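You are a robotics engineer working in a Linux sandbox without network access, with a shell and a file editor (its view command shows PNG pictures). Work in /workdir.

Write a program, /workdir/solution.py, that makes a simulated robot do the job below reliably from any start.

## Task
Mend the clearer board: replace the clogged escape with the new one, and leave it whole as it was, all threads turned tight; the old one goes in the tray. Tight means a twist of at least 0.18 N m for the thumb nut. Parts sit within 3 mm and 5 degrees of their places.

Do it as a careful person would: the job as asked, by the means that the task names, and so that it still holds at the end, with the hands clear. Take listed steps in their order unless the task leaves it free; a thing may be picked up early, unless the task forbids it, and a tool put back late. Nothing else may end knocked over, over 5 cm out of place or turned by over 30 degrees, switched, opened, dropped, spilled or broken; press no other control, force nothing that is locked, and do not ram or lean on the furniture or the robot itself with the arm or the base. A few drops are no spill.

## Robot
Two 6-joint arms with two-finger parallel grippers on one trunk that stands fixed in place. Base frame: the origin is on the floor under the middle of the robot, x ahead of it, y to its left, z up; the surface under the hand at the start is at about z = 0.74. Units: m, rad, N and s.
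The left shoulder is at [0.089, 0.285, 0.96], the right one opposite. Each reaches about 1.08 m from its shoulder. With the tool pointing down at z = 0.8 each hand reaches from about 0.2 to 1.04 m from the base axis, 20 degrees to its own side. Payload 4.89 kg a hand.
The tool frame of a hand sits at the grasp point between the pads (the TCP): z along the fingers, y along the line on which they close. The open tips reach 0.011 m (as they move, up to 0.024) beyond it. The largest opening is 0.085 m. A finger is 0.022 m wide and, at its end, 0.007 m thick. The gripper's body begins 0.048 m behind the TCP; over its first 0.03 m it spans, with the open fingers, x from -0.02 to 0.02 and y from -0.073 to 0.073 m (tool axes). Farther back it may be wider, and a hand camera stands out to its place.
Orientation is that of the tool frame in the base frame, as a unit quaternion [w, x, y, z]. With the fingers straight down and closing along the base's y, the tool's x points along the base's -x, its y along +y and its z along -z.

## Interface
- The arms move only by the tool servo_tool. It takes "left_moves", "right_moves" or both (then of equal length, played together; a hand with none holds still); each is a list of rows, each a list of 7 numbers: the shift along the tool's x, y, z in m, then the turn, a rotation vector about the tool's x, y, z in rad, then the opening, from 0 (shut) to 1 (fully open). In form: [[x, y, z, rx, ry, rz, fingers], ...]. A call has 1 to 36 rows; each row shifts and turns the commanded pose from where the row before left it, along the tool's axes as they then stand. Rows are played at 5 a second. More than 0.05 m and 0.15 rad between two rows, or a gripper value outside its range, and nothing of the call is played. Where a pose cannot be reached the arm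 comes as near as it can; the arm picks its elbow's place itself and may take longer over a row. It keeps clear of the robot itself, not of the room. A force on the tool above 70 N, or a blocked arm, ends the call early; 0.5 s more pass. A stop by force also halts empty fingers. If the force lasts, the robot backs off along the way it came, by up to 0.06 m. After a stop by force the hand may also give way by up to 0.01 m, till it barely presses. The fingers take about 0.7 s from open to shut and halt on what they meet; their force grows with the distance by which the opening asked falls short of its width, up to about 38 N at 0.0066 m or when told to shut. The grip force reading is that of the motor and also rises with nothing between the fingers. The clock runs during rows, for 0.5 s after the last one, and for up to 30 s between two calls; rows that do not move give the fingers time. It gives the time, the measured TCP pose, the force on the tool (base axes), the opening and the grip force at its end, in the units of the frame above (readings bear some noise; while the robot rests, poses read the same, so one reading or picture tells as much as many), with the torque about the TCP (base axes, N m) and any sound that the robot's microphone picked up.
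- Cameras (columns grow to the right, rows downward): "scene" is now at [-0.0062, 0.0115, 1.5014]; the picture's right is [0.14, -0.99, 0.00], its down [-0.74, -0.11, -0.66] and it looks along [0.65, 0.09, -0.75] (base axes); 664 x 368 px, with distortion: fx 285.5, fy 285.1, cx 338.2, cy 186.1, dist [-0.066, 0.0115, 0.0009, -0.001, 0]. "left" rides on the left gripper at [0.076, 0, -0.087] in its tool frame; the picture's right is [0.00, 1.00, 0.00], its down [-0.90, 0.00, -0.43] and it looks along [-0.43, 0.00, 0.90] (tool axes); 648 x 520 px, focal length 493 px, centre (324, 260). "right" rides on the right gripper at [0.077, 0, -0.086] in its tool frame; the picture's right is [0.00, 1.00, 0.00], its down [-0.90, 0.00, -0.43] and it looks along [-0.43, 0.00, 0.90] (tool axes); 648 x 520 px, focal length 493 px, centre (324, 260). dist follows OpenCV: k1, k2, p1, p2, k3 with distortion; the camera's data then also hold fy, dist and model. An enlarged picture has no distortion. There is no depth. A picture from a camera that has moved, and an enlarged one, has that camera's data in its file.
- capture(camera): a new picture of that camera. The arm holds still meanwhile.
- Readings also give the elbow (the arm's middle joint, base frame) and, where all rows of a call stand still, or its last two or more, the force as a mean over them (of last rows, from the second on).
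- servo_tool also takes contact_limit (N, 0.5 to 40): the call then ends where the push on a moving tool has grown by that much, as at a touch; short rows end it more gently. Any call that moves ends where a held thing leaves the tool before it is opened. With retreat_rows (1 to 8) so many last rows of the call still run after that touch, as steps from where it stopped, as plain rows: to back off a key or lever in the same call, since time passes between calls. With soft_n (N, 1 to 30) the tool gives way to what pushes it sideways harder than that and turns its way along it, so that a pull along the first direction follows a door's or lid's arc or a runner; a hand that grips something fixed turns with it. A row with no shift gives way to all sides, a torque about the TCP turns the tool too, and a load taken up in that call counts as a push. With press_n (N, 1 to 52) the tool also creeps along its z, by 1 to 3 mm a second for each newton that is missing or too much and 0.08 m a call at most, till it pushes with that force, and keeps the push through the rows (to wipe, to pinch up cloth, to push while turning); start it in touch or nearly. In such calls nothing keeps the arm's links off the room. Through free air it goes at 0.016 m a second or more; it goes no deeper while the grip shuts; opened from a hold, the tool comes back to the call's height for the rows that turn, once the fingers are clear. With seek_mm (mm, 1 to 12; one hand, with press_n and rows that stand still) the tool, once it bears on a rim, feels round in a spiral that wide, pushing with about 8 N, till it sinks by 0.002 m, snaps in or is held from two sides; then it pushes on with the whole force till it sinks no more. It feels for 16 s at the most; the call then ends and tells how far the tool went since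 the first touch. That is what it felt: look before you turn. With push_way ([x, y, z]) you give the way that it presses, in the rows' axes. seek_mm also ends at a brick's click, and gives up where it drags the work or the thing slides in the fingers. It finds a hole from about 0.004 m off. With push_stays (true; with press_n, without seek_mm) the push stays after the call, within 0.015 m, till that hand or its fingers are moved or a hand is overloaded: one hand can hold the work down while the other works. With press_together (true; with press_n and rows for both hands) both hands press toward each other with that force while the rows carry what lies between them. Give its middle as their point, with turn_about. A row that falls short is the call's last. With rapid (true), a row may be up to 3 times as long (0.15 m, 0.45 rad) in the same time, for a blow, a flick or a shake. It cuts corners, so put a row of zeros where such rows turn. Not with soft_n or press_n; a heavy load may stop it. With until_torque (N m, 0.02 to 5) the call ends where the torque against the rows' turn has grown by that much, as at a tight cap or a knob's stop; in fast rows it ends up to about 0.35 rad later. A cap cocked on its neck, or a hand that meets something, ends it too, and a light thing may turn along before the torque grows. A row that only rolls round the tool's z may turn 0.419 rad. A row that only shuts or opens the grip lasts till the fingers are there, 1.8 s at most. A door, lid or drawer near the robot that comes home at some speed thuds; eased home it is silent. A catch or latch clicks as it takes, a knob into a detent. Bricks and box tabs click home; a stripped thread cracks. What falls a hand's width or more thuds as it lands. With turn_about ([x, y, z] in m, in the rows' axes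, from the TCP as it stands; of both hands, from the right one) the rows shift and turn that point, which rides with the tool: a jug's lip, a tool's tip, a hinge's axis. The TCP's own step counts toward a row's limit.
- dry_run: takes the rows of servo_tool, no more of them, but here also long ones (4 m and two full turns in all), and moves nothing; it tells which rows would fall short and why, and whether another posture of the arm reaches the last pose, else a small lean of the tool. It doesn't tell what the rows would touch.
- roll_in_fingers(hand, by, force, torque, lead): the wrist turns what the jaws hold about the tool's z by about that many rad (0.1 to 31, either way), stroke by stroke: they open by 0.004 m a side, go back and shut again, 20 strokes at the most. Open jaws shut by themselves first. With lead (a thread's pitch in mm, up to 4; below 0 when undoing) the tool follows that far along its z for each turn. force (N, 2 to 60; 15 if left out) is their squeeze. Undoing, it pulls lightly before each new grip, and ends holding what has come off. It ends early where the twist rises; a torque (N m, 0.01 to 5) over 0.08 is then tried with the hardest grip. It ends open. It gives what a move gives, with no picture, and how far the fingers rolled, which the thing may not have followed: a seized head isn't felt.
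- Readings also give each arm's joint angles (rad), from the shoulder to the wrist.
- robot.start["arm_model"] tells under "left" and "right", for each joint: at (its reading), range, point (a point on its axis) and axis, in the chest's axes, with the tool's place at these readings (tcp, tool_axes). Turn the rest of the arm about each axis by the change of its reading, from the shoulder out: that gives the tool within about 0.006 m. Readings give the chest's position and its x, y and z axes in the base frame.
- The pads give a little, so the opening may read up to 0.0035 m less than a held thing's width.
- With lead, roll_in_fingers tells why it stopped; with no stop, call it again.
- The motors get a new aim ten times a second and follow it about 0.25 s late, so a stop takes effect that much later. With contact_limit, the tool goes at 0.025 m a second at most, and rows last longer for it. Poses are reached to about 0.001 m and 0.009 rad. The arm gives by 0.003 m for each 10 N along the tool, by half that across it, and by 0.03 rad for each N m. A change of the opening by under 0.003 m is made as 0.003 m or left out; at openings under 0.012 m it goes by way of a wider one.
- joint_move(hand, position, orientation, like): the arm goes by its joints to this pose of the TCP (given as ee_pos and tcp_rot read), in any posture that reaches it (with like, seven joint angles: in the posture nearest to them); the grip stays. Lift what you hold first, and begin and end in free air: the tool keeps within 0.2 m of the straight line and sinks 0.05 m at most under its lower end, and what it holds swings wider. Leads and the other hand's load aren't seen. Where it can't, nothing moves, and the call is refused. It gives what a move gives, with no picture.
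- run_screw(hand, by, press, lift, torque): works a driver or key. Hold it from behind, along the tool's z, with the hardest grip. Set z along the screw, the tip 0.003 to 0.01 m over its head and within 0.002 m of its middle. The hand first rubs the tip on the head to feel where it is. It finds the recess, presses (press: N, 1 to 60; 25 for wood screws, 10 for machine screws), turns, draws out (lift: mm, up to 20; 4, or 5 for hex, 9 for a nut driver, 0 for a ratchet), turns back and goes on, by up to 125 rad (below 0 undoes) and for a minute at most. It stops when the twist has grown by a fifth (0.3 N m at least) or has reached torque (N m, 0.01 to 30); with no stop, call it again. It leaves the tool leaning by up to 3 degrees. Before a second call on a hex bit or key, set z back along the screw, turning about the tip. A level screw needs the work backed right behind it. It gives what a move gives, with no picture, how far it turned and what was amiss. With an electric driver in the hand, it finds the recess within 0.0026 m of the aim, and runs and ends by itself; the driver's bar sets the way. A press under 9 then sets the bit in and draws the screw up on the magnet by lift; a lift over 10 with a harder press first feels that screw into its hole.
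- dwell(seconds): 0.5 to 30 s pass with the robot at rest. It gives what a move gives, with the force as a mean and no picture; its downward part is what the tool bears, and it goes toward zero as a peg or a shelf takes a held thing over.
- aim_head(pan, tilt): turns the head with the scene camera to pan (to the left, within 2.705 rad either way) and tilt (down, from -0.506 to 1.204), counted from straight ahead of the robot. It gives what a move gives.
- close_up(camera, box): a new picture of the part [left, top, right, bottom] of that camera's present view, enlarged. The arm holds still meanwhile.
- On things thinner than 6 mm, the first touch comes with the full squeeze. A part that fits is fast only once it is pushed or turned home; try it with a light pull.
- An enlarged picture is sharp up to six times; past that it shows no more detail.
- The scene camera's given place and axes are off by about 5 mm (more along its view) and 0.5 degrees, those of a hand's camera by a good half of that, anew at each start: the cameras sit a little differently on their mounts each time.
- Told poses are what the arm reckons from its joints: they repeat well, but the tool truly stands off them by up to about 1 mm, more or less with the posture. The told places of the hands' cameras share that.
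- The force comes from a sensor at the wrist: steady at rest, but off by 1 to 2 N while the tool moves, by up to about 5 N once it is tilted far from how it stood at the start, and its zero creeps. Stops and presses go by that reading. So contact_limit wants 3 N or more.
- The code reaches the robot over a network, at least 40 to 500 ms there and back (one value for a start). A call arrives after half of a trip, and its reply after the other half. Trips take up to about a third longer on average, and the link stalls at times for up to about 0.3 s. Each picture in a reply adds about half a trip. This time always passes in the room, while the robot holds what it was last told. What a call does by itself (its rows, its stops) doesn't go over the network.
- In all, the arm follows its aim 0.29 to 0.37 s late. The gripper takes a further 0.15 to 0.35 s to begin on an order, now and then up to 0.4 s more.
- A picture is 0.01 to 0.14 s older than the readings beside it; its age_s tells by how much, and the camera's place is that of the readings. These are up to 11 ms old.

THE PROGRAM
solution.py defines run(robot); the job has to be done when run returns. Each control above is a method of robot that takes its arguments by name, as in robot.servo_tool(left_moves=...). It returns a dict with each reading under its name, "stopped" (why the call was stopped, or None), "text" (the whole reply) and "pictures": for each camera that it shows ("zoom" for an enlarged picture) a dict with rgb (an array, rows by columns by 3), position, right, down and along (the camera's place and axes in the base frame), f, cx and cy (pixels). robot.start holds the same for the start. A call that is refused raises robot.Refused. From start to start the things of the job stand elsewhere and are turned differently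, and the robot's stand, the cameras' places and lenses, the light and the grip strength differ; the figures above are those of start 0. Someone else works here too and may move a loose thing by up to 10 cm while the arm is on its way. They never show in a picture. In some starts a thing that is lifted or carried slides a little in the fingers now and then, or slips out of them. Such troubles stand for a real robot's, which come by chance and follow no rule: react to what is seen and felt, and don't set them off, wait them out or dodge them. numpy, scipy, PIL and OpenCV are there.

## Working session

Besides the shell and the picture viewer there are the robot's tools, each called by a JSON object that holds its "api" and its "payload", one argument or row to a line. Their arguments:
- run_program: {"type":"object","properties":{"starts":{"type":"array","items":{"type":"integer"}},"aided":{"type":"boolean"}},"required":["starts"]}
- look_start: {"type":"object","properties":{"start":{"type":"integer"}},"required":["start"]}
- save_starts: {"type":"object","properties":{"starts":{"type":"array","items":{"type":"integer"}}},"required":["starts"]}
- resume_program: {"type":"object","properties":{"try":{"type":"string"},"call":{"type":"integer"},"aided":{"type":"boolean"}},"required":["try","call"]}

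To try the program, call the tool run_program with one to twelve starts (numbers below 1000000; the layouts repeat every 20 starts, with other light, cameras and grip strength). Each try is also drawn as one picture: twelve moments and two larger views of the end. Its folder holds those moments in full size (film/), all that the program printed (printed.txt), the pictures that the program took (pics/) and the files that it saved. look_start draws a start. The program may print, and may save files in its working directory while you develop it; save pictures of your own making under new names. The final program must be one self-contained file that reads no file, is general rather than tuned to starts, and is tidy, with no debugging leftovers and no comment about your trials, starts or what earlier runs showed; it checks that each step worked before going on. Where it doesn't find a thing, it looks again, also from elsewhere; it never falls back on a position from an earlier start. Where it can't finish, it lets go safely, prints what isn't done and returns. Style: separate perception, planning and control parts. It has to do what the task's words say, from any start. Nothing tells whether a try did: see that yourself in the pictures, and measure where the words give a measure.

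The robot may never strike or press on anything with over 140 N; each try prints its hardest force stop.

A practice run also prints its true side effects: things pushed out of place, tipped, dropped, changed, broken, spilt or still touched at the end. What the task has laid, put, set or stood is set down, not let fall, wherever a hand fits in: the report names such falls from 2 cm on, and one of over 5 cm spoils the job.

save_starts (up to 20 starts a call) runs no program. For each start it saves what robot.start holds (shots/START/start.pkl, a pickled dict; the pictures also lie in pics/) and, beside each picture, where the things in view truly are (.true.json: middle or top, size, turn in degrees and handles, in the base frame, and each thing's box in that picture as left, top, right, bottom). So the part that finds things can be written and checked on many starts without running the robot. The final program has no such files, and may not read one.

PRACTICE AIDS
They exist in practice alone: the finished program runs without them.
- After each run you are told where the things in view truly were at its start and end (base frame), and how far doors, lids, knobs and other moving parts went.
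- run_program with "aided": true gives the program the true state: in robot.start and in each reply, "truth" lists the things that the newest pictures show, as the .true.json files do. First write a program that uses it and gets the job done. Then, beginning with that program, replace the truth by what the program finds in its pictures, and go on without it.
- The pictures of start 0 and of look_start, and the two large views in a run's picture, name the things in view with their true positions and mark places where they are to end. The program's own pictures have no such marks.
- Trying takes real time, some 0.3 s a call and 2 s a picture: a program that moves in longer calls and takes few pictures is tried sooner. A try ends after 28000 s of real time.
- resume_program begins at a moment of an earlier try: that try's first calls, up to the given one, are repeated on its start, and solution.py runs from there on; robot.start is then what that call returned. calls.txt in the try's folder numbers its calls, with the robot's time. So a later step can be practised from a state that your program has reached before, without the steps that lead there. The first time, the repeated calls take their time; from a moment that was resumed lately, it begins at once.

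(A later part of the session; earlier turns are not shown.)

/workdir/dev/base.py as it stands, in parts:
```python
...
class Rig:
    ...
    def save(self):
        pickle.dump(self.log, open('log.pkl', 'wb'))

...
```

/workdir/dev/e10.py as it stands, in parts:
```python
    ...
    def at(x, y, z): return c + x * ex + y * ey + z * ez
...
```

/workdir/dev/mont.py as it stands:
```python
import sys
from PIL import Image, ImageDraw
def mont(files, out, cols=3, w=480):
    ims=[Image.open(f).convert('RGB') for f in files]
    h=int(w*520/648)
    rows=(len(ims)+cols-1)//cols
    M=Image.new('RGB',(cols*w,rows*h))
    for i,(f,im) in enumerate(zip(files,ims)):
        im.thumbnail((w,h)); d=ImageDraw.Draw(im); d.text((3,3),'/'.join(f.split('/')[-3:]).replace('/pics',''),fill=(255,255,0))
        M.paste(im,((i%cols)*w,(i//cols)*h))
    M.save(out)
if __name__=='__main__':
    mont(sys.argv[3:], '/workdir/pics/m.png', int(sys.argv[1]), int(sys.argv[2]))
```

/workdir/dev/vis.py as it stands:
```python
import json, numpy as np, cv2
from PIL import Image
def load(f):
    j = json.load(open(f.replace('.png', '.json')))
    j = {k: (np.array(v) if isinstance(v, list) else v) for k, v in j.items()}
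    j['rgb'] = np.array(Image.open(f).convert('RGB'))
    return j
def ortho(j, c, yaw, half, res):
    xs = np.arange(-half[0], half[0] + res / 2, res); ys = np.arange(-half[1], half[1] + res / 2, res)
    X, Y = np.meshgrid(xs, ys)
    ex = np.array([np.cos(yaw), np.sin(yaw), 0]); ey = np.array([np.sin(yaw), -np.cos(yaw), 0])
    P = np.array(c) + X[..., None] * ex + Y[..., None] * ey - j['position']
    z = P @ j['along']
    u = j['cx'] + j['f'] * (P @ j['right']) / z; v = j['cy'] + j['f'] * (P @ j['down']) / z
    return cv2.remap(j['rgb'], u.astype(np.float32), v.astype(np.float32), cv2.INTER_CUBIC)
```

View /workdir/pics/m.png

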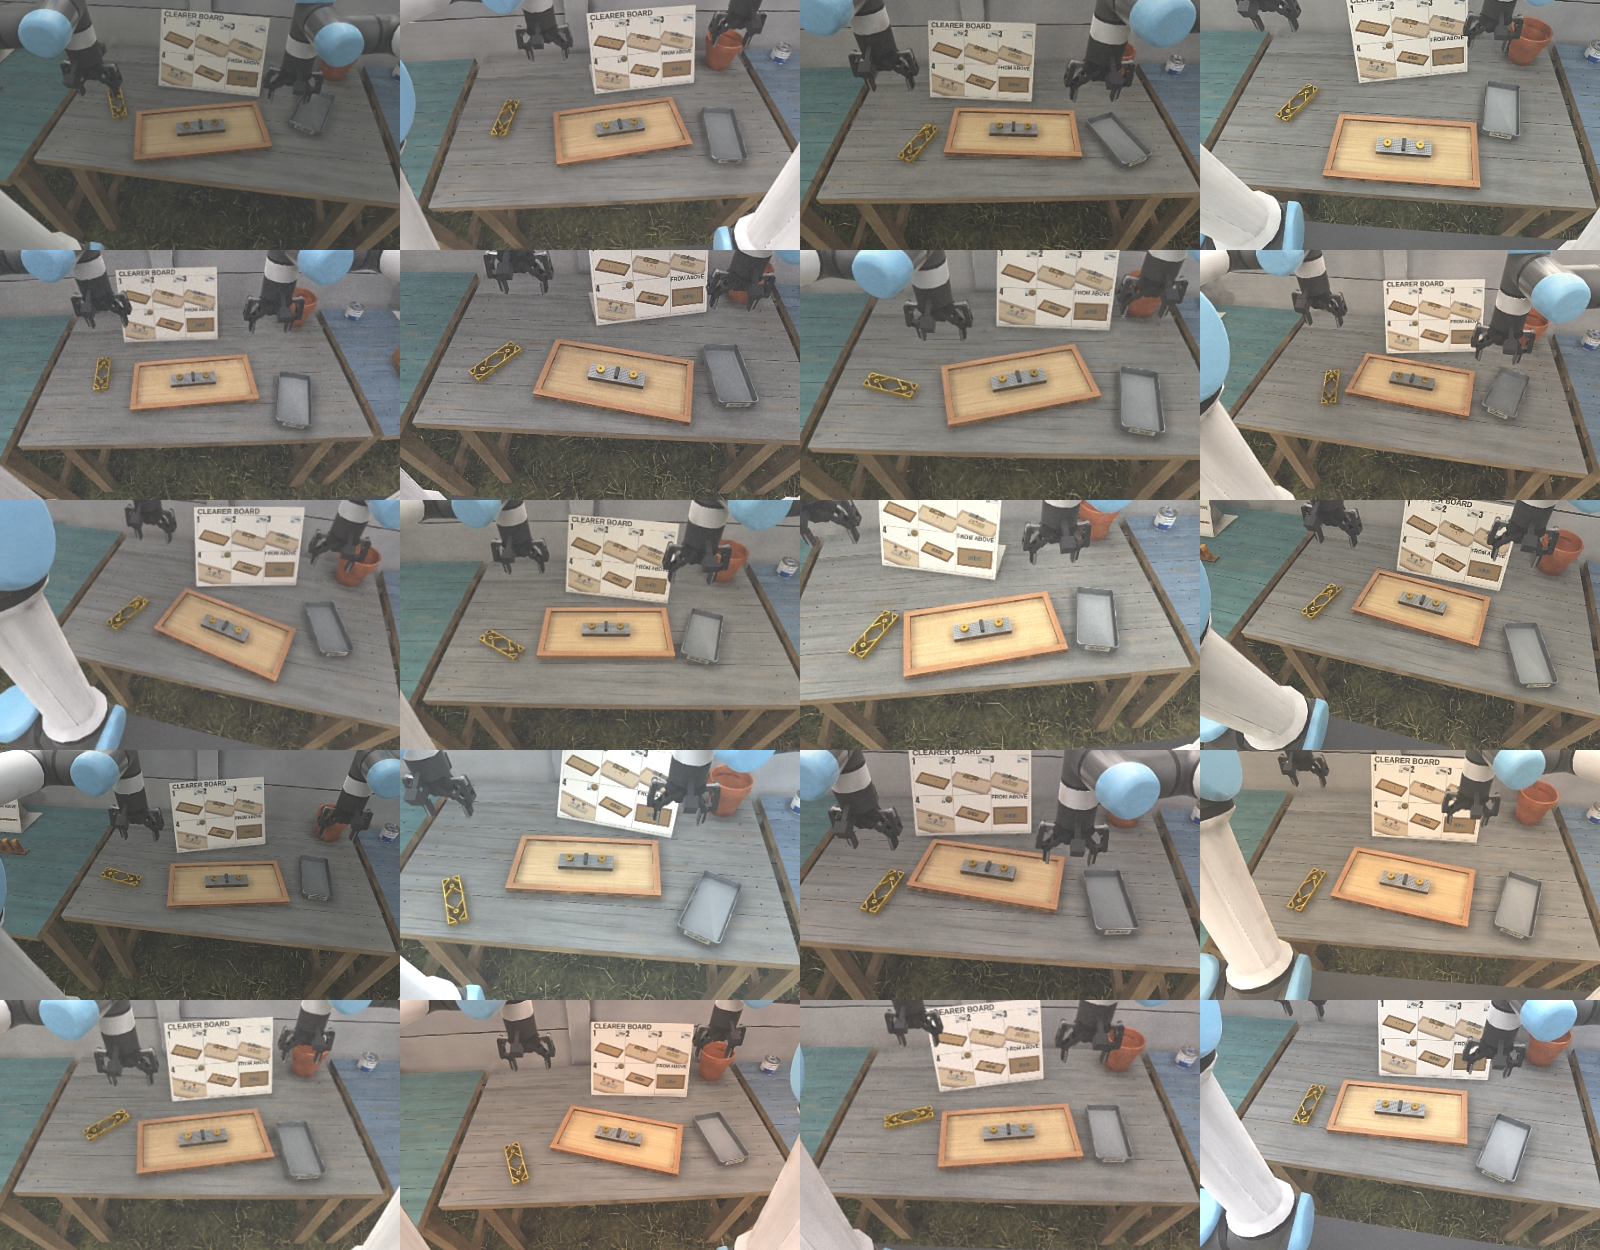

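```bash
cd /workdir; python3 - <<'E'
import json,glob,pickle,numpy as np
def boxdist(p,t):
    y=np.radians(t['yaw']); R=np.array([[np.cos(y),np.sin(y)],[-np.sin(y),np.cos(y)]])
    q=np.abs(R@(np.array(p[:2])-t['centre'][:2]))-np.array(t['size'][:2])/2
    return np.linalg.norm(np.maximum(q,0))
for s in range(20):
    T={}
    for f in glob.glob(f'shots/{s}/pics/*.true.json'):
        for t in json.load(open(f))['things']:
            if 'centre' in t: T.setdefault(t['name'],t)
    b=T['clearer board']; L=T['leaflet']; P=T.get('clay plant pot')
    y=np.radians(b['yaw']+90); c=np.array(b['centre'][:2]); R=np.array([[np.cos(y),np.sin(y)],[-np.sin(y),np.cos(y)]])
    def seg(a,b_,t): return min(boxdist(np.array(a[:2])*(1-u)+u*np.array(b_[:2]),t) for u in np.linspace(0,1,30))
    print(s,'leaf',np.round(R@(np.array(L['centre'][:2])-c),2),L['size'],round(L['yaw']-b['yaw']),'d board %.2f esc %.2f tray %.2f | path esc %.2f tray %.2f'%(boxdist(b['centre'],L),boxdist(T['new escape']['centre'],L),boxdist(T['tray']['centre'],L),seg(b['centre'],T['new escape']['centre'],L),seg(b['centre'],T['tray']['centre'],L)), 'pot-tray %.2f'%boxdist(T['tray']['centre'],P) if P else None, P and P['centre'])
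E
python3 - <<'E'
from PIL import Image
im=Image.open('/workdir/runs/012_start14/pics/006_zoom.png'); print(im.size)
E
ls pics
```

```text
(664, 370)
m.png
scenes0.png
scenes16.png
scenes8.pngTraceback (most recent call last):
  File "<stdin>", line 11, in <module>
KeyError: 'leaflet'
```

```bash
cd /workdir; python3 - <<'E'
import json,glob,pickle,numpy as np
def boxdist(p,t):
    y=np.radians(t['yaw']); R=np.array([[np.cos(y),np.sin(y)],[-np.sin(y),np.cos(y)]])
    q=np.abs(R@(np.array(p[:2])-t['centre'][:2]))-np.array(t['size'][:2])/2
    return np.linalg.norm(np.maximum(q,0))
for s in range(20):
    T={}
    for f in glob.glob(f'shots/{s}/pics/*.true.json'):
        for t in json.load(open(f))['things']:
            if 'centre' in t: T.setdefault(t['name'],t)
    b=T['clearer board']; L=T.get('leaflet'); P=T.get('clay plant pot')
    if not L: print(s,'no leaflet', P and P['centre']); continue
    y=np.radians(b['yaw']+90); c=np.array(b['centre'][:2]); R=np.array([[np.cos(y),np.sin(y)],[-np.sin(y),np.cos(y)]])
    def seg(a,b_,t): return min(boxdist(np.array(a[:2])*(1-u)+u*np.array(b_[:2]),t) for u in np.linspace(0,1,30))
    print(s,'leaf',np.round(R@(np.array(L['centre'][:2])-c),2),L['size'],round(L['yaw']-b['yaw']),'d board %.2f esc %.2f tray %.2f | path esc %.2f tray %.2f'%(boxdist(b['centre'],L),boxdist(T['new escape']['centre'],L),boxdist(T['tray']['centre'],L),seg(b['centre'],T['new escape']['centre'],L),seg(b['centre'],T['tray']['centre'],L)), 'pot-tray %.2f'%boxdist(T['tray']['centre'],P) if P else None, P and P['centre'])
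E
python3 dev/mont.py 2 800 runs/012_start3/pics/006_zoom.png runs/012_start17/pics/007_zoom.png runs/012_start3/pics/095_right.png runs/012_start17/pics/09[5-9]_right.png
```

```text
0 no leaflet None
1 leaf [ 0.3  -0.15] [0.42, 0.193, 0.265] 0 d board 0.20 esc 0.35 tray 0.29 | path esc 0.17 tray 0.20 pot-tray 0.34 [0.95, -0.54, 0.81]
2 no leaflet None
3 leaf [0.42 0.01] [0.42, 0.193, 0.265] 13 d board 0.32 esc 0.23 tray 0.22 | path esc 0.18 tray 0.22 pot-tray 0.23 [0.9, -0.39, 0.81]
4 no leaflet None
5 leaf [ 0.4  -0.04] [0.42, 0.193, 0.265] 23 d board 0.25 esc 0.37 tray 0.30 | path esc 0.23 tray 0.25 None None
6 no leaflet None
7 no leaflet None
8 leaf [0.34 0.07] [0.42, 0.193, 0.265] 29 d board 0.24 esc 0.30 tray 0.24 | path esc 0.20 tray 0.24 pot-tray 0.25 [0.95, -0.39, 0.81]
9 no leaflet None
10 no leaflet None
11 no leaflet None
12 no leaflet None
13 no leaflet None
14 no leaflet None
15 leaf [0.33 0.  ] [0.42, 0.193, 0.265] 10 d board 0.23 esc 0.33 tray 0.30 | path esc 0.23 tray 0.23 None None
16 leaf [ 0.31 -0.12] [0.42, 0.193, 0.265] -1 d board 0.22 esc 0.27 tray 0.31 | path esc 0.17 tray 0.22 None None
17 leaf [ 0.36 -0.01] [0.42, 0.193, 0.265] 12 d board 0.25 esc 0.44 tray 0.25 | path esc 0.25 tray 0.24 pot-tray 0.33 [1.0, -0.54, 0.81]
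18 leaf [0.35 0.05] [0.42, 0.193, 0.265] 5 d board 0.26 esc 0.16 tray 0.34 | path esc 0.15 tray 0.26 None None
19 leaf [ 0.28 -0.09] [0.42, 0.193, 0.265] 4 d board 0.18 esc 0.28 tray 0.31 | path esc 0.17 tray 0.18 None None
```

View /workdir/pics/m.png

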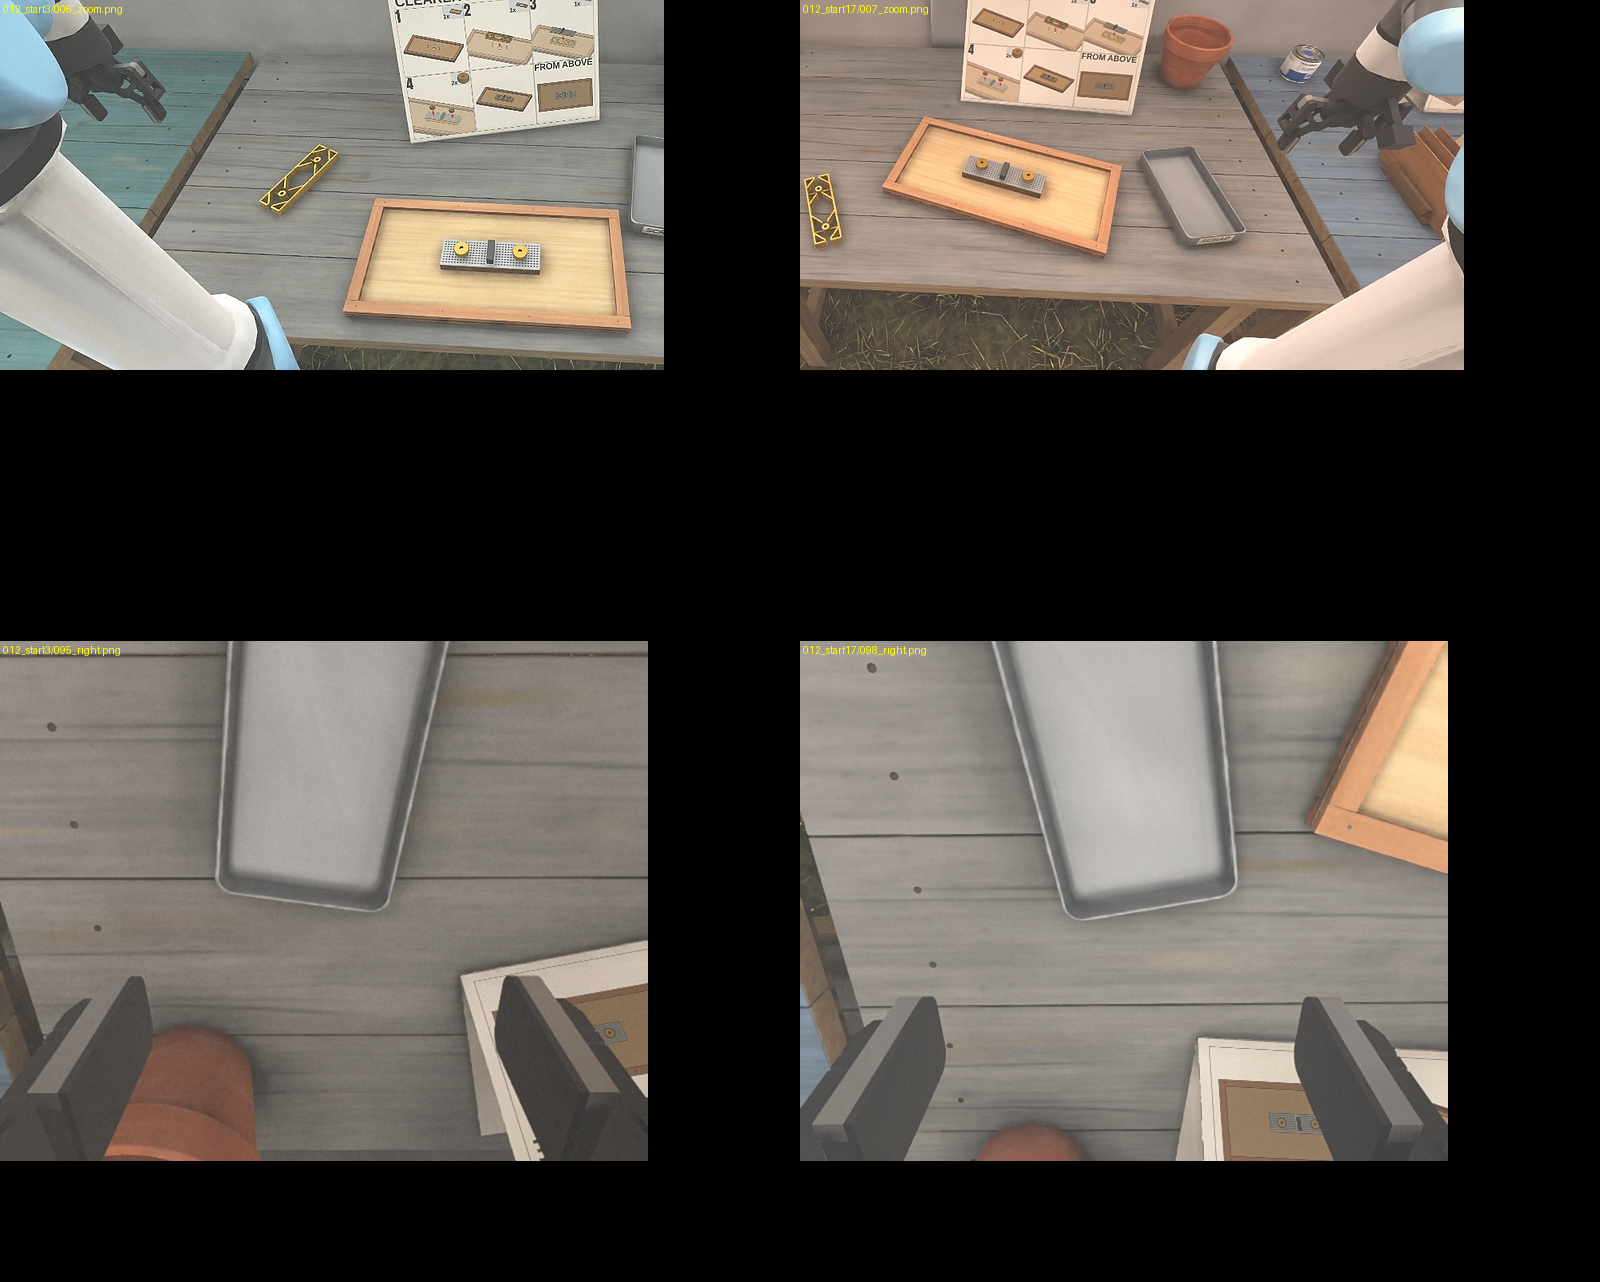

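```bash
cd /workdir; python3 dev/mont.py 4 400 runs/012_start*/pics/*4[0-9]_zoom.png runs/005_start0/pics/{071,072,130,131}_zoom.png runs/006_start0/pics/{189,190,200}_zoom.png runs/007_start0/pics/208_zoom.png; cat runs/012_start3/pics/042_left.json; echo; cat runs/012_start3/pics/043_zoom.json
```

```text
{"position": [0.3471, 0.1017, 0.917], "right": [0.0036, 1.0, -0.0061], "down": [0.9013, -0.0006, 0.4331], "along": [0.4331, -0.0071, -0.9013], "f": 493.0, "cx": 324.0, "cy": 260.0, "age_s": 0.038}
{"position": [0.3471, 0.1017, 0.917], "right": [0.0036, 1.0, -0.006], "down": [0.9013, -0.0007, 0.4332], "along": [0.4332, -0.007, -0.9013], "f": 2418.4, "cx": 324.0, "cy": 63.8, "age_s": 0.035}
```

View /workdir/pics/m.png

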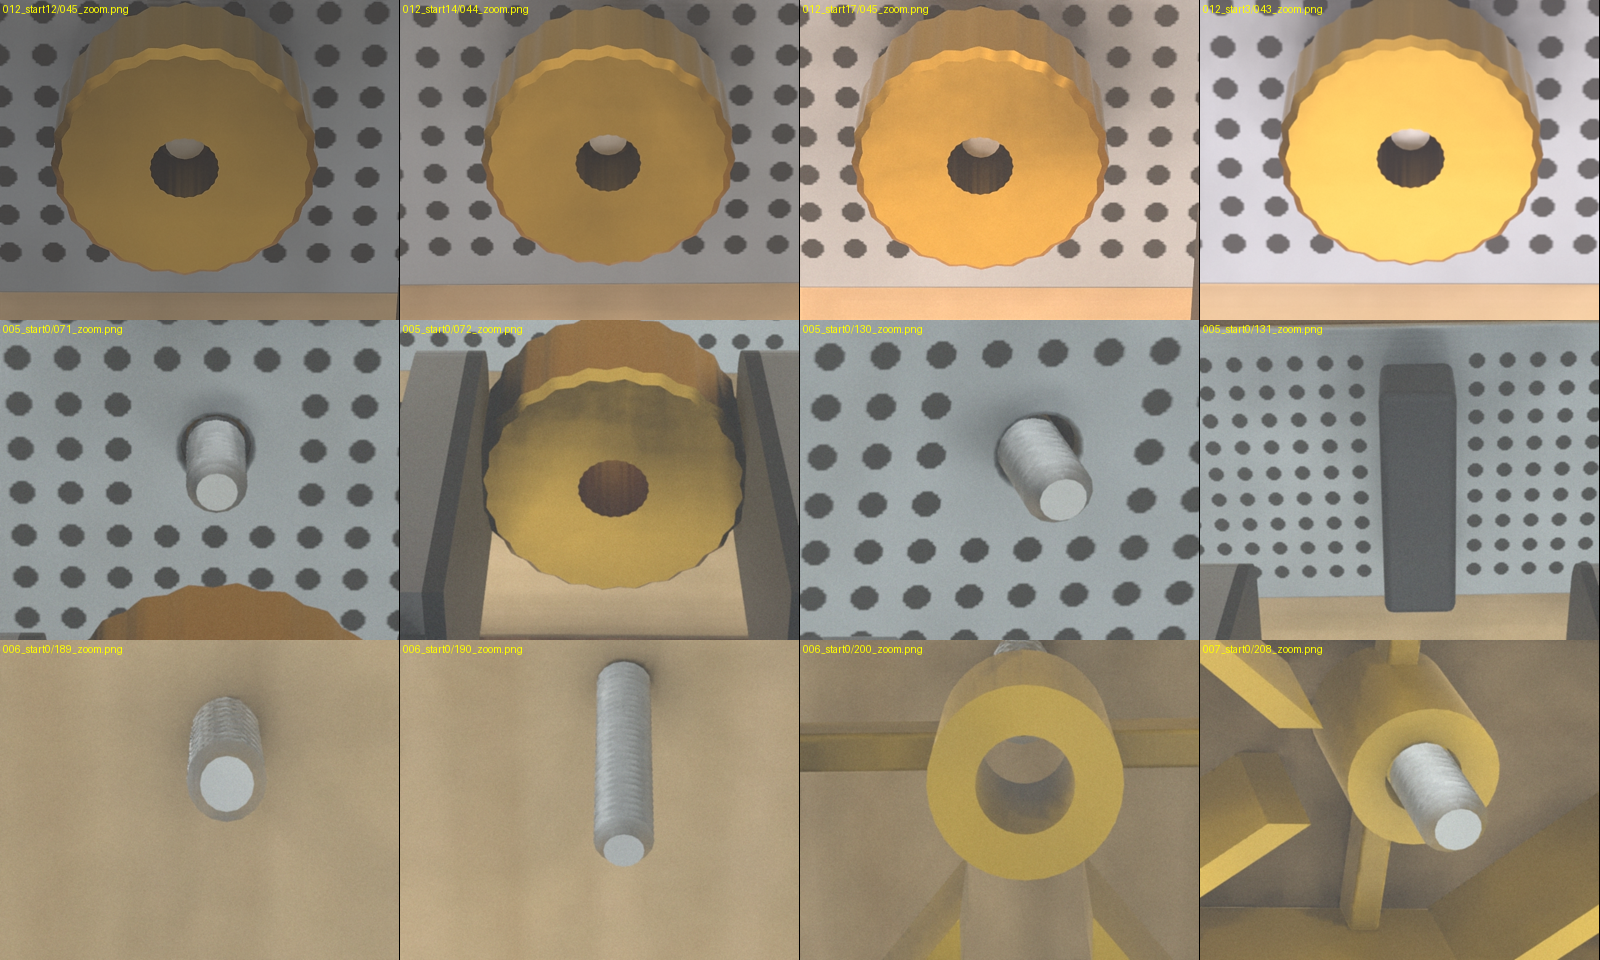

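```bash
mkdir -p /workdir/src && cd /workdir && cat > src/a_head.py <<'E'
"""Mend the clearer board: swap its clogged escape for the new one.

The left hand undoes both thumb nuts and lays them and the cover on the board's
floor, the right hand sets the clogged escape down in the tray, and the left
hand then fits the new escape, the cover and the nuts and turns the nuts tight.

Poses are 4 x 4 matrices in the base frame. A part's own frame lies in the
middle of its top face, with x along its length and z up. Units: m, rad, N.
"""
import cv2
import numpy as np
from numpy.linalg import inv, norm
from scipy.optimize import least_squares
from scipy.spatial import cKDTree
from scipy.spatial.transform import Rotation

# ------------------------------------------------------------------ geometry


def frame(x=0.0, y=0.0, z=0.0, yaw=0.0):
    """A level pose."""
    return motion([x, y, z, 0.0, 0.0, yaw])


def motion(step):
    """The pose given by a shift and a rotation vector."""
    pose = np.eye(4)
    pose[:3, :3] = Rotation.from_rotvec(step[3:]).as_matrix()
    pose[:3, 3] = step[:3]
    return pose


def step_of(pose):
    """The shift and the rotation vector of a pose."""
    return np.r_[pose[:3, 3], Rotation.from_matrix(pose[:3, :3]).as_rotvec()]


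def apply(pose, points):
    return np.asarray(points) @ pose[:3, :3].T + pose[:3, 3]


def wrap(angle, period=2 * np.pi):
    return (angle + period / 2) % period - period / 2


def yaw_of(pose):
    return np.arctan2(-pose[0, 1], pose[1, 1])


def tilt_of(pose):
    return np.arccos(min(1.0, abs(pose[2, 2])))


def levelled(pose, z=None):
    return frame(*pose[:2, 3], pose[2, 3] if z is None else z, yaw_of(pose))


def raised(pose, by):
    return frame(z=by) @ pose


def gap(first, second):
    """The level distance between two poses."""
    return norm(first[:2, 3] - second[:2, 3])


E
cat > src/b_perception.py <<'E'
# ---------------------------------------------------------------- perception


class View:
    """A picture with the pose and the lens of its camera."""

    def __init__(self, picture, mount=np.eye(4)):
        axes = np.column_stack([picture[key] for key in ("right", "down", "along")])
        self.told = motion(np.r_[picture["position"], Rotation.from_matrix(axes).as_rotvec()])
        self.pose = self.told @ mount
        self.rgb = np.asarray(picture["rgb"], np.float32)
        self.size = np.array(self.rgb.shape[1::-1])
        self.focal = np.array([picture["f"], picture.get("fy") or picture["f"]])
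        self.centre = np.array([picture["cx"], picture["cy"]]) - 0.5
        self.dist = picture.get("dist")

    def project(self, points, pose=None):
        """The pixels of points in the base frame."""
        local = apply(inv(self.pose if pose is None else pose), points)
        ray = np.clip(local[..., :2] / np.maximum(local[..., 2:], 1e-3), -3, 3)
        if self.dist is not None:
            k1, k2, p1, p2, k3 = self.dist
            x, y = ray[..., :1], ray[..., 1:]
            r2 = x * x + y * y
            ray = (ray * (1 + r2 * (k1 + r2 * (k2 + r2 * k3) + 0) + 2 * (p1 * y + p2 * x))
                   + r2 * [p2, p1])
        return ray * self.focal + self.centre

    def shows(self, pixels):
        return np.all((pixels > 2) & (pixels < self.size - 3), axis=-1)

    def scale(self, point):
        """Pixels per metre at a point."""
        return self.focal[0] / max(apply(inv(self.pose), point)[2], 0.02)

    def sample(self, pixels, blur):
        image = cv2.GaussianBlur(self.rgb, (0, 0), blur)
        return cv2.remap(image, pixels.astype(np.float32), None, cv2.INTER_CUBIC,
                         borderMode=cv2.BORDER_REPLICATE)


class Outline:
    """The edges of a thing as points with tangents, in the thing's own frame."""

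    def __init__(self, lines, cell, period):
        self.cell, self.period = cell, period
        points, tangents, groups = [], [], []
        for group, line in lines:
            line = np.asarray(line, float) / 1000
            for start, end in zip(line, line[1:]):
                length = norm(end - start)
                count = max(1, round(length / (2 * cell)))
                for share in (np.arange(count) + 0.5) / count:
                    points.append(start + share * (end - start))
                    tangents.append((end - start) / length)
                    groups.append(group)
        self.points, self.tangents = (np.pad(v, ((0, 0), (0, 1))) for v in (points, tangents))
        self.groups = np.array(groups)
        self.radius = norm(self.points, axis=1).max()

    def template(self, yaw, cell):
        """The edges as a square of doubled normal directions."""
        half = int(self.radius / cell) + 2
        turn = frame(yaw=yaw)
        column, row = (np.round(apply(turn, self.points)[:, :2] / cell).astype(int) + half).T
        angle = 2 * np.arctan2(*apply(turn, self.tangents)[:, 1::-1].T)
        square = np.zeros((2 * half + 1, 2 * half + 1, 2), np.float32)
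        np.add.at(square, (row, column), -np.c_[np.cos(angle), np.sin(angle)] / len(angle))
        return square


def arc(x, y, radius, start=0.0, end=2 * np.pi, sides=36):
    angles = np.linspace(start, end, sides + 1)
    return np.c_[x + radius * np.cos(angles), y + radius * np.sin(angles)]


def mirrored(*lines):
    """Lines of one quadrant, repeated in all four."""
    return [(group, np.asarray(line) * [sx, sy])
            for group, line in lines for sx in (1, -1) for sy in (1, -1)]


BOARD_EDGES = Outline(mirrored((0, [(0, 115), (230, 115), (230, 0)]),
                               (1, [(0, 95), (210, 95), (210, 0)])), 0.003, np.pi)
TRAY_EDGES = Outline(mirrored((0, [(0, 59), (104, 59)]), (1, [(114, 49), (114, 0)]),
                              (1, arc(104, 49, 10, 0, np.pi / 2, 2))), 0.002, np.pi)
ESCAPE_EDGES = Outline(mirrored((0, [(0, 26), (85, 26), (85, 4.5)]),
                                (0, [(0, 23), (14.2, 23)]), (0, [(20, 23), (58, 23)]),
                                (0, [(64, 23), (82, 23), (82, 7)]),
                                (1, [(14.2, 23), (36, 4.5)]), (1, [(18.9, 23), (40.1, 4.5)]),
                                (1, [(58.3, 23), (79.2, 4.5)]), (1, [(63, 23), (82, 6.3)]),
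                                (2, arc(50, 0, 7.2, 0, np.pi, 12)),
                                (2, arc(50, 0, 3.6, 0, np.pi, 10))), 0.001, np.pi)
COVER_EDGES = Outline(mirrored((0, [(0, 26), (85, 26), (85, 0)]),
                               (1, arc(50, 0, 3.9, 0, np.pi, 10))), 0.001, np.pi)
NUT_EDGES = Outline([(0, arc(0, 0, 12.0)), (1, arc(0, 0, 3.15))], 0.0005, 0)
STUD_EDGES = Outline([(0, arc(0, 0, 2.05, sides=48))], 0.0001, 0)


def edge_field(flat):
    """Per pixel, the doubled direction of the colour gradient, faded where it is weak."""
    gx, gy = (cv2.Sobel(flat, cv2.CV_32F, *axis, scale=1 / 8) for axis in ((1, 0), (0, 1)))
    xx, yy, xy = (gx * gx).sum(2), (gy * gy).sum(2), (gx * gy).sum(2)
    faint = (0.03 * (cv2.blur(flat.mean(2), (15, 15)) + 20)) ** 2
    return np.dstack([xx - yy, 2 * xy]) / (xx + yy + faint)[..., None]


def candidates(view, outline, plane, reach, turn=np.pi, count=4):
    """Likely poses of an outline on a plane, within reach and turn of that plane's pose."""
    cell = max(outline.cell, 0.6 / view.scale(plane[:3, 3]))
    side = int(outline.radius / cell) + 2
    half = int(reach / cell) + side
    x, y = np.meshgrid(*[np.arange(-half, half + 1) * cell] * 2)
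    pixels = view.project(apply(plane, np.dstack([x, y, 0 * x])))
    flat = view.sample(pixels, max(0.5, 0.5 * cell * view.scale(plane[:3, 3])))
    field = cv2.GaussianBlur(edge_field(flat) * view.shows(pixels)[..., None], (0, 0), 0.7)
    turn = min(turn, outline.period / 2)
    yaws = np.linspace(-turn, turn, 2 * int(turn * outline.radius / (2 * cell)) + 1)
    scores = np.array([cv2.matchTemplate(field, outline.template(yaw, cell), cv2.TM_CCORR)
                       for yaw in yaws])
    best, found = scores.max(0), []
    for _ in range(count):
        row, column = np.unravel_index(best.argmax(), best.shape)
        if best[row, column] < 0.1:
            break
        spot = np.array([column, row]) + side - half
        found.append(plane @ frame(*spot * cell, 0, yaws[scores[:, row, column].argmax()]))
        cv2.circle(best, (int(column), int(row)), 3, 0, -1)
    return found


def edges_near(view, outline, pose, span):
    """For each outline point: its pixel, normal, way to the nearest edge, and whether one is there."""
    pixels = view.project(apply(pose, outline.points))
    along = view.project(apply(pose, outline.points + 1e-4 * outline.tangents)) - pixels
    along /= norm(along, axis=1, keepdims=True) + 1e-9
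    normal = along[:, ::-1] * [1, -1]
    offsets = np.arange(-span - 1, span + 1.01, 0.5)
    line = pixels[:, None] + offsets[:, None] * normal[:, None]
    blur = np.clip(0.25 * outline.cell * view.scale(pose[:3, 3]), 0.6, 1.5)
    before, middle, after = np.split(view.sample(
        np.concatenate([line + shift * along[:, None] for shift in (-1, 0, 1)]), blur), 3)
    profile = (before + middle + after) / 3
    slope = norm(profile[:, 2:] - profile[:, :-2], axis=2)
    slope /= profile.mean((1, 2))[:, None] + 20
    sideways = norm(after - before, axis=2)[:, 2:-2] / 2 / (profile.mean((1, 2))[:, None] + 20)
    low, peak, high = slope[:, :-2], slope[:, 1:-1], slope[:, 2:]
    offsets = offsets[2:-2]
    strength = np.where((peak >= low) & (peak > high) & (peak > 0.015) & (peak > 1.5 * sideways),
                        np.sqrt(peak) * np.exp(-(offsets / span) ** 2), 0)
    pick = np.arange(len(pixels)), strength.argmax(1)
    bend = np.maximum(2 * peak[pick] - low[pick] - high[pick], 1e-9)
    way = offsets[pick[1]] + 0.25 * (high[pick] - low[pick]) / bend
    return pixels, normal, way, (strength[pick] > 0) & view.shows(pixels)


LYING, FREE = (0, 1, 5), (0, 1, 2, 3, 4, 5)


def fit_outline(view, outline, pose, free=LYING):
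    """Pull an outline onto the picture's edges. Gives its pose and how well it is borne out."""
    free = [k for k in free if outline.period or k != 5]
    unit = max(1.0, 0.4 * outline.cell * view.scale(pose[:3, 3]))

    def moved(values):
        step = np.zeros(6)
        step[free] = values
        return pose @ motion(step * [1, 1, 1, *[1 / outline.radius] * 3] * outline.cell)

    for span in np.round(np.array([4, 3, 2, 2]) * unit):
        pixels, normal, way, found = edges_near(view, outline, pose, span)
        if found.sum() < 12:
            return pose, 0.0
        points, normal = outline.points[found], normal[found]
        edges = pixels[found] + way[found, None] * normal

        def misfit(values):
            across = ((view.project(apply(moved(values), points)) - edges) * normal).sum(1)
            return np.r_[across, 0.1 * values]

        pose = moved(least_squares(misfit, np.zeros(len(free)), loss="cauchy",
                                   f_scale=span / 5, max_nfev=15).x)
    pixels, _, way, found = edges_near(view, outline, pose, span)
    borne, shown = found & (np.abs(way) < unit), view.shows(pixels)
    return pose, min(borne[group].sum() / max(shown[group].sum(), 0.6 * group.sum())
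                     for group in (outline.groups == g for g in set(outline.groups)))


def find_outline(view, outline, plane, reach, turn=np.pi, free=LYING, count=4):
    """The fits of an outline near a pose, the best first."""
    fits = [fit_outline(view, outline, pose, free)
            for pose in candidates(view, outline, plane, reach, turn, count)]
    return sorted(fits, key=lambda fit: -fit[1])


E
cat > dev/lib.py <<'E'
import sys, glob, json, time
sys.path.insert(0,'/workdir/dev')
from vis import load
from PIL import Image, ImageDraw
for f in sorted(glob.glob('/workdir/src/[a-y]_*.py')): exec(compile(open(f).read(), f, 'exec'))
np.set_printoptions(precision=4, suppress=True, linewidth=170)
def truths(s):
    T={}
    for f in glob.glob(f'/workdir/shots/{s%20}/pics/*.true.json'):
        for t in json.load(open(f))['things']:
            if 'centre' in t: T.setdefault(t['name'],t)
    return T
def draw(view, fits, up=1, crop=None, text=''):
    im=cv2.resize(view.rgb.astype(np.uint8),None,fx=up,fy=up,interpolation=cv2.INTER_CUBIC)
    for o,p in fits:
        for u,v in (view.project(apply(p,o.points))+.5)*up-.5:
            if abs(u)<1e4 and abs(v)<1e4: cv2.circle(im,(int(round(u*16)),int(round(v*16))),12,(255,0,0),-1,cv2.LINE_AA,4)
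    cv2.putText(im,text,(4,14),0,0.5,(0,255,255),1)
    return im
def sheet(ims, cols=3, w=530, out='/workdir/pics/m.png'):
    h=max(int(w*i.shape[0]/i.shape[1]) for i in ims); M=np.zeros((h*((len(ims)+cols-1)//cols),w*cols,3),np.uint8)
    for k,i in enumerate(ims):
        i=cv2.resize(i,(w,int(w*i.shape[0]/i.shape[1])),interpolation=cv2.INTER_AREA); M[k//cols*h:k//cols*h+i.shape[0],k%cols*w:k%cols*w+w]=i
    Image.fromarray(M).save(out)
E
cat > dev/t1.py <<'E'
exec(open('/workdir/dev/lib.py').read())
for s in range(20):
    v=View(load(glob.glob(f'/workdir/shots/{s}/pics/*scene.png')[0])); T=truths(s); out=f'{s:2d}'
    for name,o,z,y0,reach in (('clearer board',BOARD_EDGES,0.764,0,0.35),('new escape',ESCAPE_EDGES,0.756,0.4,0.35),('tray',TRAY_EDGES,0.772,-0.35,0.35)):
        t=time.time(); F=find_outline(v,o,frame(0.62,y0,z),reach)
        out+=f' | {name[:4]} {time.time()-t:.1f}s '+' '.join('%.2f@%3.0f'%(q,1e3*norm(p[:2,3]-T[name]['centre'][:2])) for p,q in F[:4])
    print(out)
E
python3 dev/t1.py; grep -l dist shots/*/pics/*left.json shots/*/pics/*right.json | head -3
```

```text
 0 | clea 1.0s 0.98@  2 0.82@ 20 0.81@ 18 0.63@ 18 | new  0.5s 0.40@  1 0.39@  5 0.35@  4 0.32@  9 | tray 0.8s 0.54@273 0.53@311 0.52@296 0.47@290
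 1 | clea 0.9s 0.98@  9 0.86@ 20 0.84@ 22 0.67@ 10 | new  0.6s 0.76@  6 0.72@  6 0.72@  4 0.66@  5 | tray 0.7s 0.91@ 11 0.91@ 11 0.83@ 18 0.38@403
 2 | clea 0.9s 0.95@  6 0.83@ 14 0.83@ 24 0.58@ 19 | new  0.6s 0.72@  4 0.70@  4 0.64@  6 0.20@323 | tray 0.8s 0.83@  7 0.81@  7 0.70@ 21 0.67@ 21
 3 | clea 0.9s 0.98@  1 0.82@ 18 0.81@ 20 0.75@ 20 | new  0.5s 0.78@  6 0.77@  5 0.76@  5 0.75@  5 | tray 0.8s 0.75@  4 0.73@  4 0.58@ 34 0.55@ 34
 4 | clea 0.9s 0.97@ 13 0.96@ 13 0.83@ 32 0.62@ 23 | new  0.5s 0.65@ 19 0.64@ 20 0.63@ 20 0.60@ 20 | tray 0.6s 0.97@  9 0.97@  9 0.66@ 29 0.53@ 19
 5 | clea 0.9s 0.88@ 11 0.86@ 29 0.79@ 12 0.61@ 16 | new  0.7s 0.81@ 16 0.80@ 15 0.78@ 15 0.72@ 15 | tray 0.8s 0.89@  6 0.84@  6 0.77@ 21 0.75@ 21
 6 | clea 0.9s 0.98@ 12 0.98@ 12 0.85@ 30 0.81@  8 | new  0.7s 0.77@ 13 0.76@ 12 0.75@ 13 0.75@ 12 | tray 0.8s 0.96@ 11 0.96@ 11 0.75@ 31 0.75@ 31
 7 | clea 0.9s 0.94@  4 0.93@  4 0.84@ 23 0.58@ 16 | new  0.5s 0.67@  6 0.58@  7 0.55@  7 0.43@  8 | tray 0.8s 0.59@187 0.58@192 0.52@238 0.47@238
 8 | clea 1.0s 0.92@ 16 0.91@ 16 0.87@ 27 0.58@ 36 | new  0.5s 0.56@ 15 0.55@ 19 0.43@ 19 0.41@ 15 | tray 0.8s 0.81@ 50 0.81@ 23 0.80@ 23 0.80@ 23
 9 | clea 1.0s 0.99@  7 0.99@  7 0.82@ 14 0.62@ 24 | new  0.5s 0.68@ 10 0.66@ 10 0.66@ 10 0.66@  8 | tray 0.8s 0.88@ 10 0.58@ 38 0.56@183 0.34@323
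10 | clea 0.9s 0.97@  9 0.82@ 21 0.78@ 20 0.62@ 30 | new  0.7s 0.80@ 13 0.79@ 13 0.78@ 14 0.78@ 13 | tray 0.8s 0.73@ 42 0.73@ 42 0.72@  9 0.70@  9
11 | clea 0.9s 0.88@  2 0.84@ 17 0.81@ 17 0.61@ 21 | new  0.5s 0.73@  7 0.72@  7 0.68@  7 0.61@  7 | tray 0.8s 0.80@  7 0.80@ 26 0.75@  8 0.67@ 35
12 | clea 0.9s 0.86@ 17 0.86@ 17 0.77@ 35 0.76@ 35 | new  0.5s 0.73@ 23 0.69@ 21 0.66@ 22 0.60@ 22 | tray 0.7s 0.91@ 21 0.91@ 21 0.91@ 21 0.75@ 50
13 | clea 0.9s 0.97@  6 0.83@ 18 0.78@ 21 0.63@ 25 | new  0.7s 0.78@  6 0.74@  6 0.70@  5 0.69@  4 | tray 0.8s 0.80@  5 0.77@ 34 0.74@ 35 0.70@ 35
14 | clea 0.9s 0.93@  0 0.92@  0 0.75@ 18 0.62@ 20 | new  0.8s 0.74@  2 0.74@  2 0.73@  2 0.73@  2 | tray 0.8s 0.94@  2 0.94@  2 0.81@ 27 0.42@ 37
15 | clea 0.9s 0.95@  3 0.95@  3 0.86@ 22 0.78@ 16 | new  0.5s 0.76@  4 0.75@  4 0.72@  5 0.70@  5 | tray 0.7s 0.93@  5 0.59@ 19 0.58@ 32 0.58@ 31
16 | clea 0.9s 0.73@ 17 0.70@ 17 0.68@ 18 0.56@ 35 | new  0.5s 0.62@ 20 0.52@ 21 0.44@ 21 0.44@ 15 | tray 0.7s 0.69@ 50 0.67@ 54 0.62@ 23 0.47@ 29
17 | clea 0.9s 0.90@  9 0.89@  8 0.79@ 26 0.54@ 26 | new  0.5s 0.76@ 12 0.76@ 12 0.75@ 11 0.74@ 12 | tray 0.6s 0.80@  9 0.80@  9 0.73@ 37 0.36@ 20
18 | clea 0.9s 0.94@  7 0.90@  6 0.84@ 24 0.82@ 12 | new  0.5s 0.71@  6 0.60@  6 0.58@  6 0.44@ 11 | tray 0.7s 0.89@  7 0.89@  7 0.78@ 25 0.78@ 25
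19 | clea 0.9s 0.98@ 13 0.98@ 13 0.90@ 13 0.60@ 14 | new  0.5s 0.77@ 11 0.76@ 11 0.76@ 11 0.73@ 11 | tray 0.8s 0.93@ 12 0.93@ 11 0.77@ 26 0.61@ 14
```

```bash
cd /workdir && cat > src/c_dots.py <<'E'
def dark_spots(rgb, radius):
    """The middles of small, round, dark spots of about that radius, in pixels."""
    grey = np.log(rgb.mean(2) + 8)
    blob = cv2.GaussianBlur(grey, (0, 0), 1.06 * radius) - cv2.GaussianBlur(grey, (0, 0), 0.62 * radius)
    peak = (blob == cv2.dilate(blob, np.ones((5, 5), np.uint8))) & (blob > 0.035)
    rim = int(radius) + 2
    peak[:rim] = peak[-rim:] = peak[:, :rim] = peak[:, -rim:] = False
    v, u = np.nonzero(peak)
    gu, gv = (blob[v, u + 1] - blob[v, u - 1]) / 2, (blob[v + 1, u] - blob[v - 1, u]) / 2
    uu = blob[v, u + 1] + blob[v, u - 1] - 2 * blob[v, u]
    vv = blob[v + 1, u] + blob[v - 1, u] - 2 * blob[v, u]
    uv = (blob[v + 1, u + 1] + blob[v - 1, u - 1] - blob[v + 1, u - 1] - blob[v - 1, u + 1]) / 4
    det = uu * vv - uv ** 2
    round_ = det > 0.17 * (uu + vv) ** 2
    det = np.where(round_, det, 1)
    return np.c_[u - (vv * gu - uv * gv) / det, v - (uu * gv - uv * gu) / det][round_]


def square_grid(spots):
    """The largest square grid among the spots: whole-numbered cells and their pixels."""
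    best = np.zeros((0, 2), int), np.zeros((0, 2))
    if len(spots) < 30:
        return best
    near = spots[cKDTree(spots).query(spots, 5)[1][:, 1:]] - spots[:, None]
    near = np.take_along_axis(near, np.argsort(np.arctan2(near[..., 1], near[..., 0]))[..., None], 1)
    a, b = (near[:, 0] - near[:, 2]) / 2, (near[:, 1] - near[:, 3]) / 2
    area = a[:, 0] * b[:, 1] - a[:, 1] * b[:, 0]
    skew = norm(near[:, 0] + near[:, 2], axis=1) + norm(near[:, 1] + near[:, 3], axis=1)
    seeds = np.argsort(skew / np.sqrt(np.maximum(area, 1e-6)))[:8]
    for seed in seeds[area[seeds] > 9]:
        to_grid = inv(np.r_[np.c_[a[seed], b[seed], spots[seed]], [[0, 0, 1]]])
        for reach, slack in ((2.3, 0.2), (4, 0.2), (7, 0.2), (12, 0.2), (20, 0.2), (40, 0.12), (40, 0.12)):
            cells = cv2.perspectiveTransform(spots[None], to_grid)[0]
            fits = (np.abs(cells - np.round(cells)).max(1) < slack) & (norm(cells, axis=1) < reach)
            to_grid = cv2.findHomography(spots[fits], np.round(cells[fits]))[0] if fits.sum() >= 8 else None
            if to_grid is None:
                break
        else:
            if fits.sum() > len(best[0]):
                best = np.round(cells[fits]).astype(int), spots[fits]
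    return best


def perforated(cells):
    """Which cells of the cover's 5 mm grid hold a perforation."""
    i, j = np.abs(cells).T
    return (i >= 2) & (i <= 16) & (j <= 4) & ~((np.abs(i - 10) <= 1) & (j <= 1))


def cover_dots(view, guess):
    """The cover's perforations as points in its own frame and as pixels, or None."""
    cells, pixels = square_grid(dark_spots(view.rgb, 0.00125 * view.scale(guess[:3, 3])))
    options = [grid + [i, j] for grid in (cells * [1, -1], cells[:, ::-1])
               for i in range(-16, 17) for j in range(-4, 5)]
    counts = np.array([perforated(option).sum() for option in options])
    if counts.max() < 70 or np.sort(counts)[-2] > counts.max() - 3:
        return None
    cells = options[counts.argmax()]
    points, pixels = np.pad(0.005 * cells, ((0, 0), (0, 1)))[perforated(cells)], pixels[perforated(cells)]
    expected = view.project(apply(guess, points))
    if ((expected - expected.mean(0)) * (pixels - pixels.mean(0))).sum() < 0:
        points = -points
    return points, pixels


def fit_dots(view, guess, free=FREE):
    """The cover's pose from its perforations, or None."""
    dots = cover_dots(view, guess)
    if dots is None:
        return None
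    pose = guess
    for axes in (LYING, free):
        spread = np.eye(6)[list(axes)]
        fit = least_squares(lambda v: (view.project(apply(pose @ motion(v @ spread), dots[0])) - dots[1]).ravel(),
                            np.zeros(len(axes)), loss="soft_l1", f_scale=0.5)
        pose = pose @ motion(fit.x @ spread)
    return pose if np.median(np.abs(fit.fun)) < 1.0 else None


def fit_mount(sightings, cover):
    """How a hand's camera really sits, and the cover's pose, from several views of its perforations."""
    doubt = np.array([0.003] * 3 + [0.005] * 3 + [0.05, 0.05, 0.002, 0.3])

    def unpack(values):
        values = values * doubt
        return motion(values[:6]), cover @ frame(*values[6:])

    def misfit(values):
        mount, pose = unpack(values)
        return np.concatenate([(view.project(apply(pose, points), view.told @ mount) - pixels).ravel()
                               for view, points, pixels in sightings] + [values])

    fit = least_squares(misfit, np.zeros(10), loss="soft_l1", f_scale=1.0)
    return *unpack(fit.x), np.sqrt(np.mean(fit.fun[:-10] ** 2))


E
cat > dev/t2.py <<'E'
exec(open('/workdir/dev/lib.py').read())
import pickle
MO={}
for s in (3,12,14,17):
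    T=truths(s); b=T['perforated cover']; c=frame(*b['centre'][:2],0.772,np.radians(b['yaw']))
    for h,sl in (('left',slice(3,15)),('right',slice(3,None))):
        fs=sorted(glob.glob(f'runs/012_start{s}/pics/*_{h}.png'))[sl]
        S=[]
        for f in fs:
            v=View(load(f)); d=cover_dots(v,c)
            if d is None: print('miss',f); continue
            S.append((v,*d))
        t=time.time(); m,p,r=fit_mount(S,c); MO[s,h]=m,p
        print(s,h,len(S),'mount',step_of(m)*1e3,'cover',step_of(inv(c)@p)*1e3,'rms %.2f'%r,'%.1fs'%(time.time()-t))
        if h=='left':
            for (v,_,_),f in zip(S,fs):
                q=fit_dots(View(load(f),m),c); print('    ',f[-12:],np.round(step_of(inv(p)@q)*1e3,2))
pickle.dump(MO,open('dev/mounts.pkl','wb'))
E
python3 dev/t2.py
```

```text
miss runs/012_start3/pics/018_left.png
3 left 11 mount [-1.3544  1.4153  2.4184 -0.3817  1.8002  3.6785] cover [ 0.3455  1.7681  0.607   0.      0.     -6.4094] rms 0.33 0.0s
     014_left.png [-0.01  0.01  0.33 -0.88  0.09  0.19]
     016_left.png [-0.07  0.12 -0.04 -0.41  0.03  0.36]Traceback (most recent call last):
  File "/workdir/dev/t2.py", line 17, in <module>
    q=fit_dots(View(load(f),m),c); print('    ',f[-12:],np.round(step_of(inv(p)@q)*1e3,2))
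                                                                         ~~~~~~^~
ValueError: matmul: Input operand 1 does not have enough dimensions (has 0, gufunc core with signature (n?,k),(k,m?)->(n?,m?) requires 1)
```

```bash
cd /workdir && cat > dev/t2b.py <<'E'
exec(open('/workdir/dev/lib.py').read())
for s in (3,12,14,17):
    T=truths(s); b=T['perforated cover']; c=frame(*b['centre'][:2],0.772,np.radians(b['yaw']))
    for h,sl in (('left',slice(3,15)),('right',slice(3,None))):
        out=[]
        for f in sorted(glob.glob(f'runs/012_start{s}/pics/*_{h}.png'))[sl]:
            view=View(load(f))
            cells, pixels = square_grid(dark_spots(view.rgb, 0.00125 * view.scale(c[:3, 3])))
            options = [grid + [i, j] for grid in (cells * [1, -1], cells[:, ::-1]) for i in range(-16, 17) for j in range(-4, 5)]
            counts = np.sort([perforated(option).sum() for option in options])[::-1]
            out.append(f'{len(cells)}:{counts[0]}-{counts[0]-counts[1]}')
        print(s,h,*out)
E
python3 dev/t2b.py
```

```text
3 left 219:218-18 215:214-18 202:200-1 214:210-19 205:205-5 217:216-19 204:203-3 213:213-19 204:202-11 204:204-11 219:218-18 211:206-19
3 right 214:211-19 208:205-6 212:210-19 208:205-6
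12 left 219:219-18 210:210-19 206:205-8 208:208-19 202:202-5 215:214-18 207:206-8 213:211-18 201:201-11 203:202-11 219:218-18 207:205-19
12 right 211:211-19 206:203-2 210:208-19 207:205-7
14 left 221:218-18 212:211-19 209:208-9 209:209-19 206:206-9 216:215-19 206:206-9 213:213-19 205:201-11 205:200-11 221:219-18 214:208-19
14 right 212:212-19 206:206-9 211:208-19 207:206-9
17 left 218:218-18 216:214-19 205:205-9 213:212-19 207:206-9 215:214-17 208:208-9 215:213-19 205:203-11 203:201-11 218:218-18 214:210-20
17 right 211:210-19 207:205-9 210:209-19 207:207-9
```

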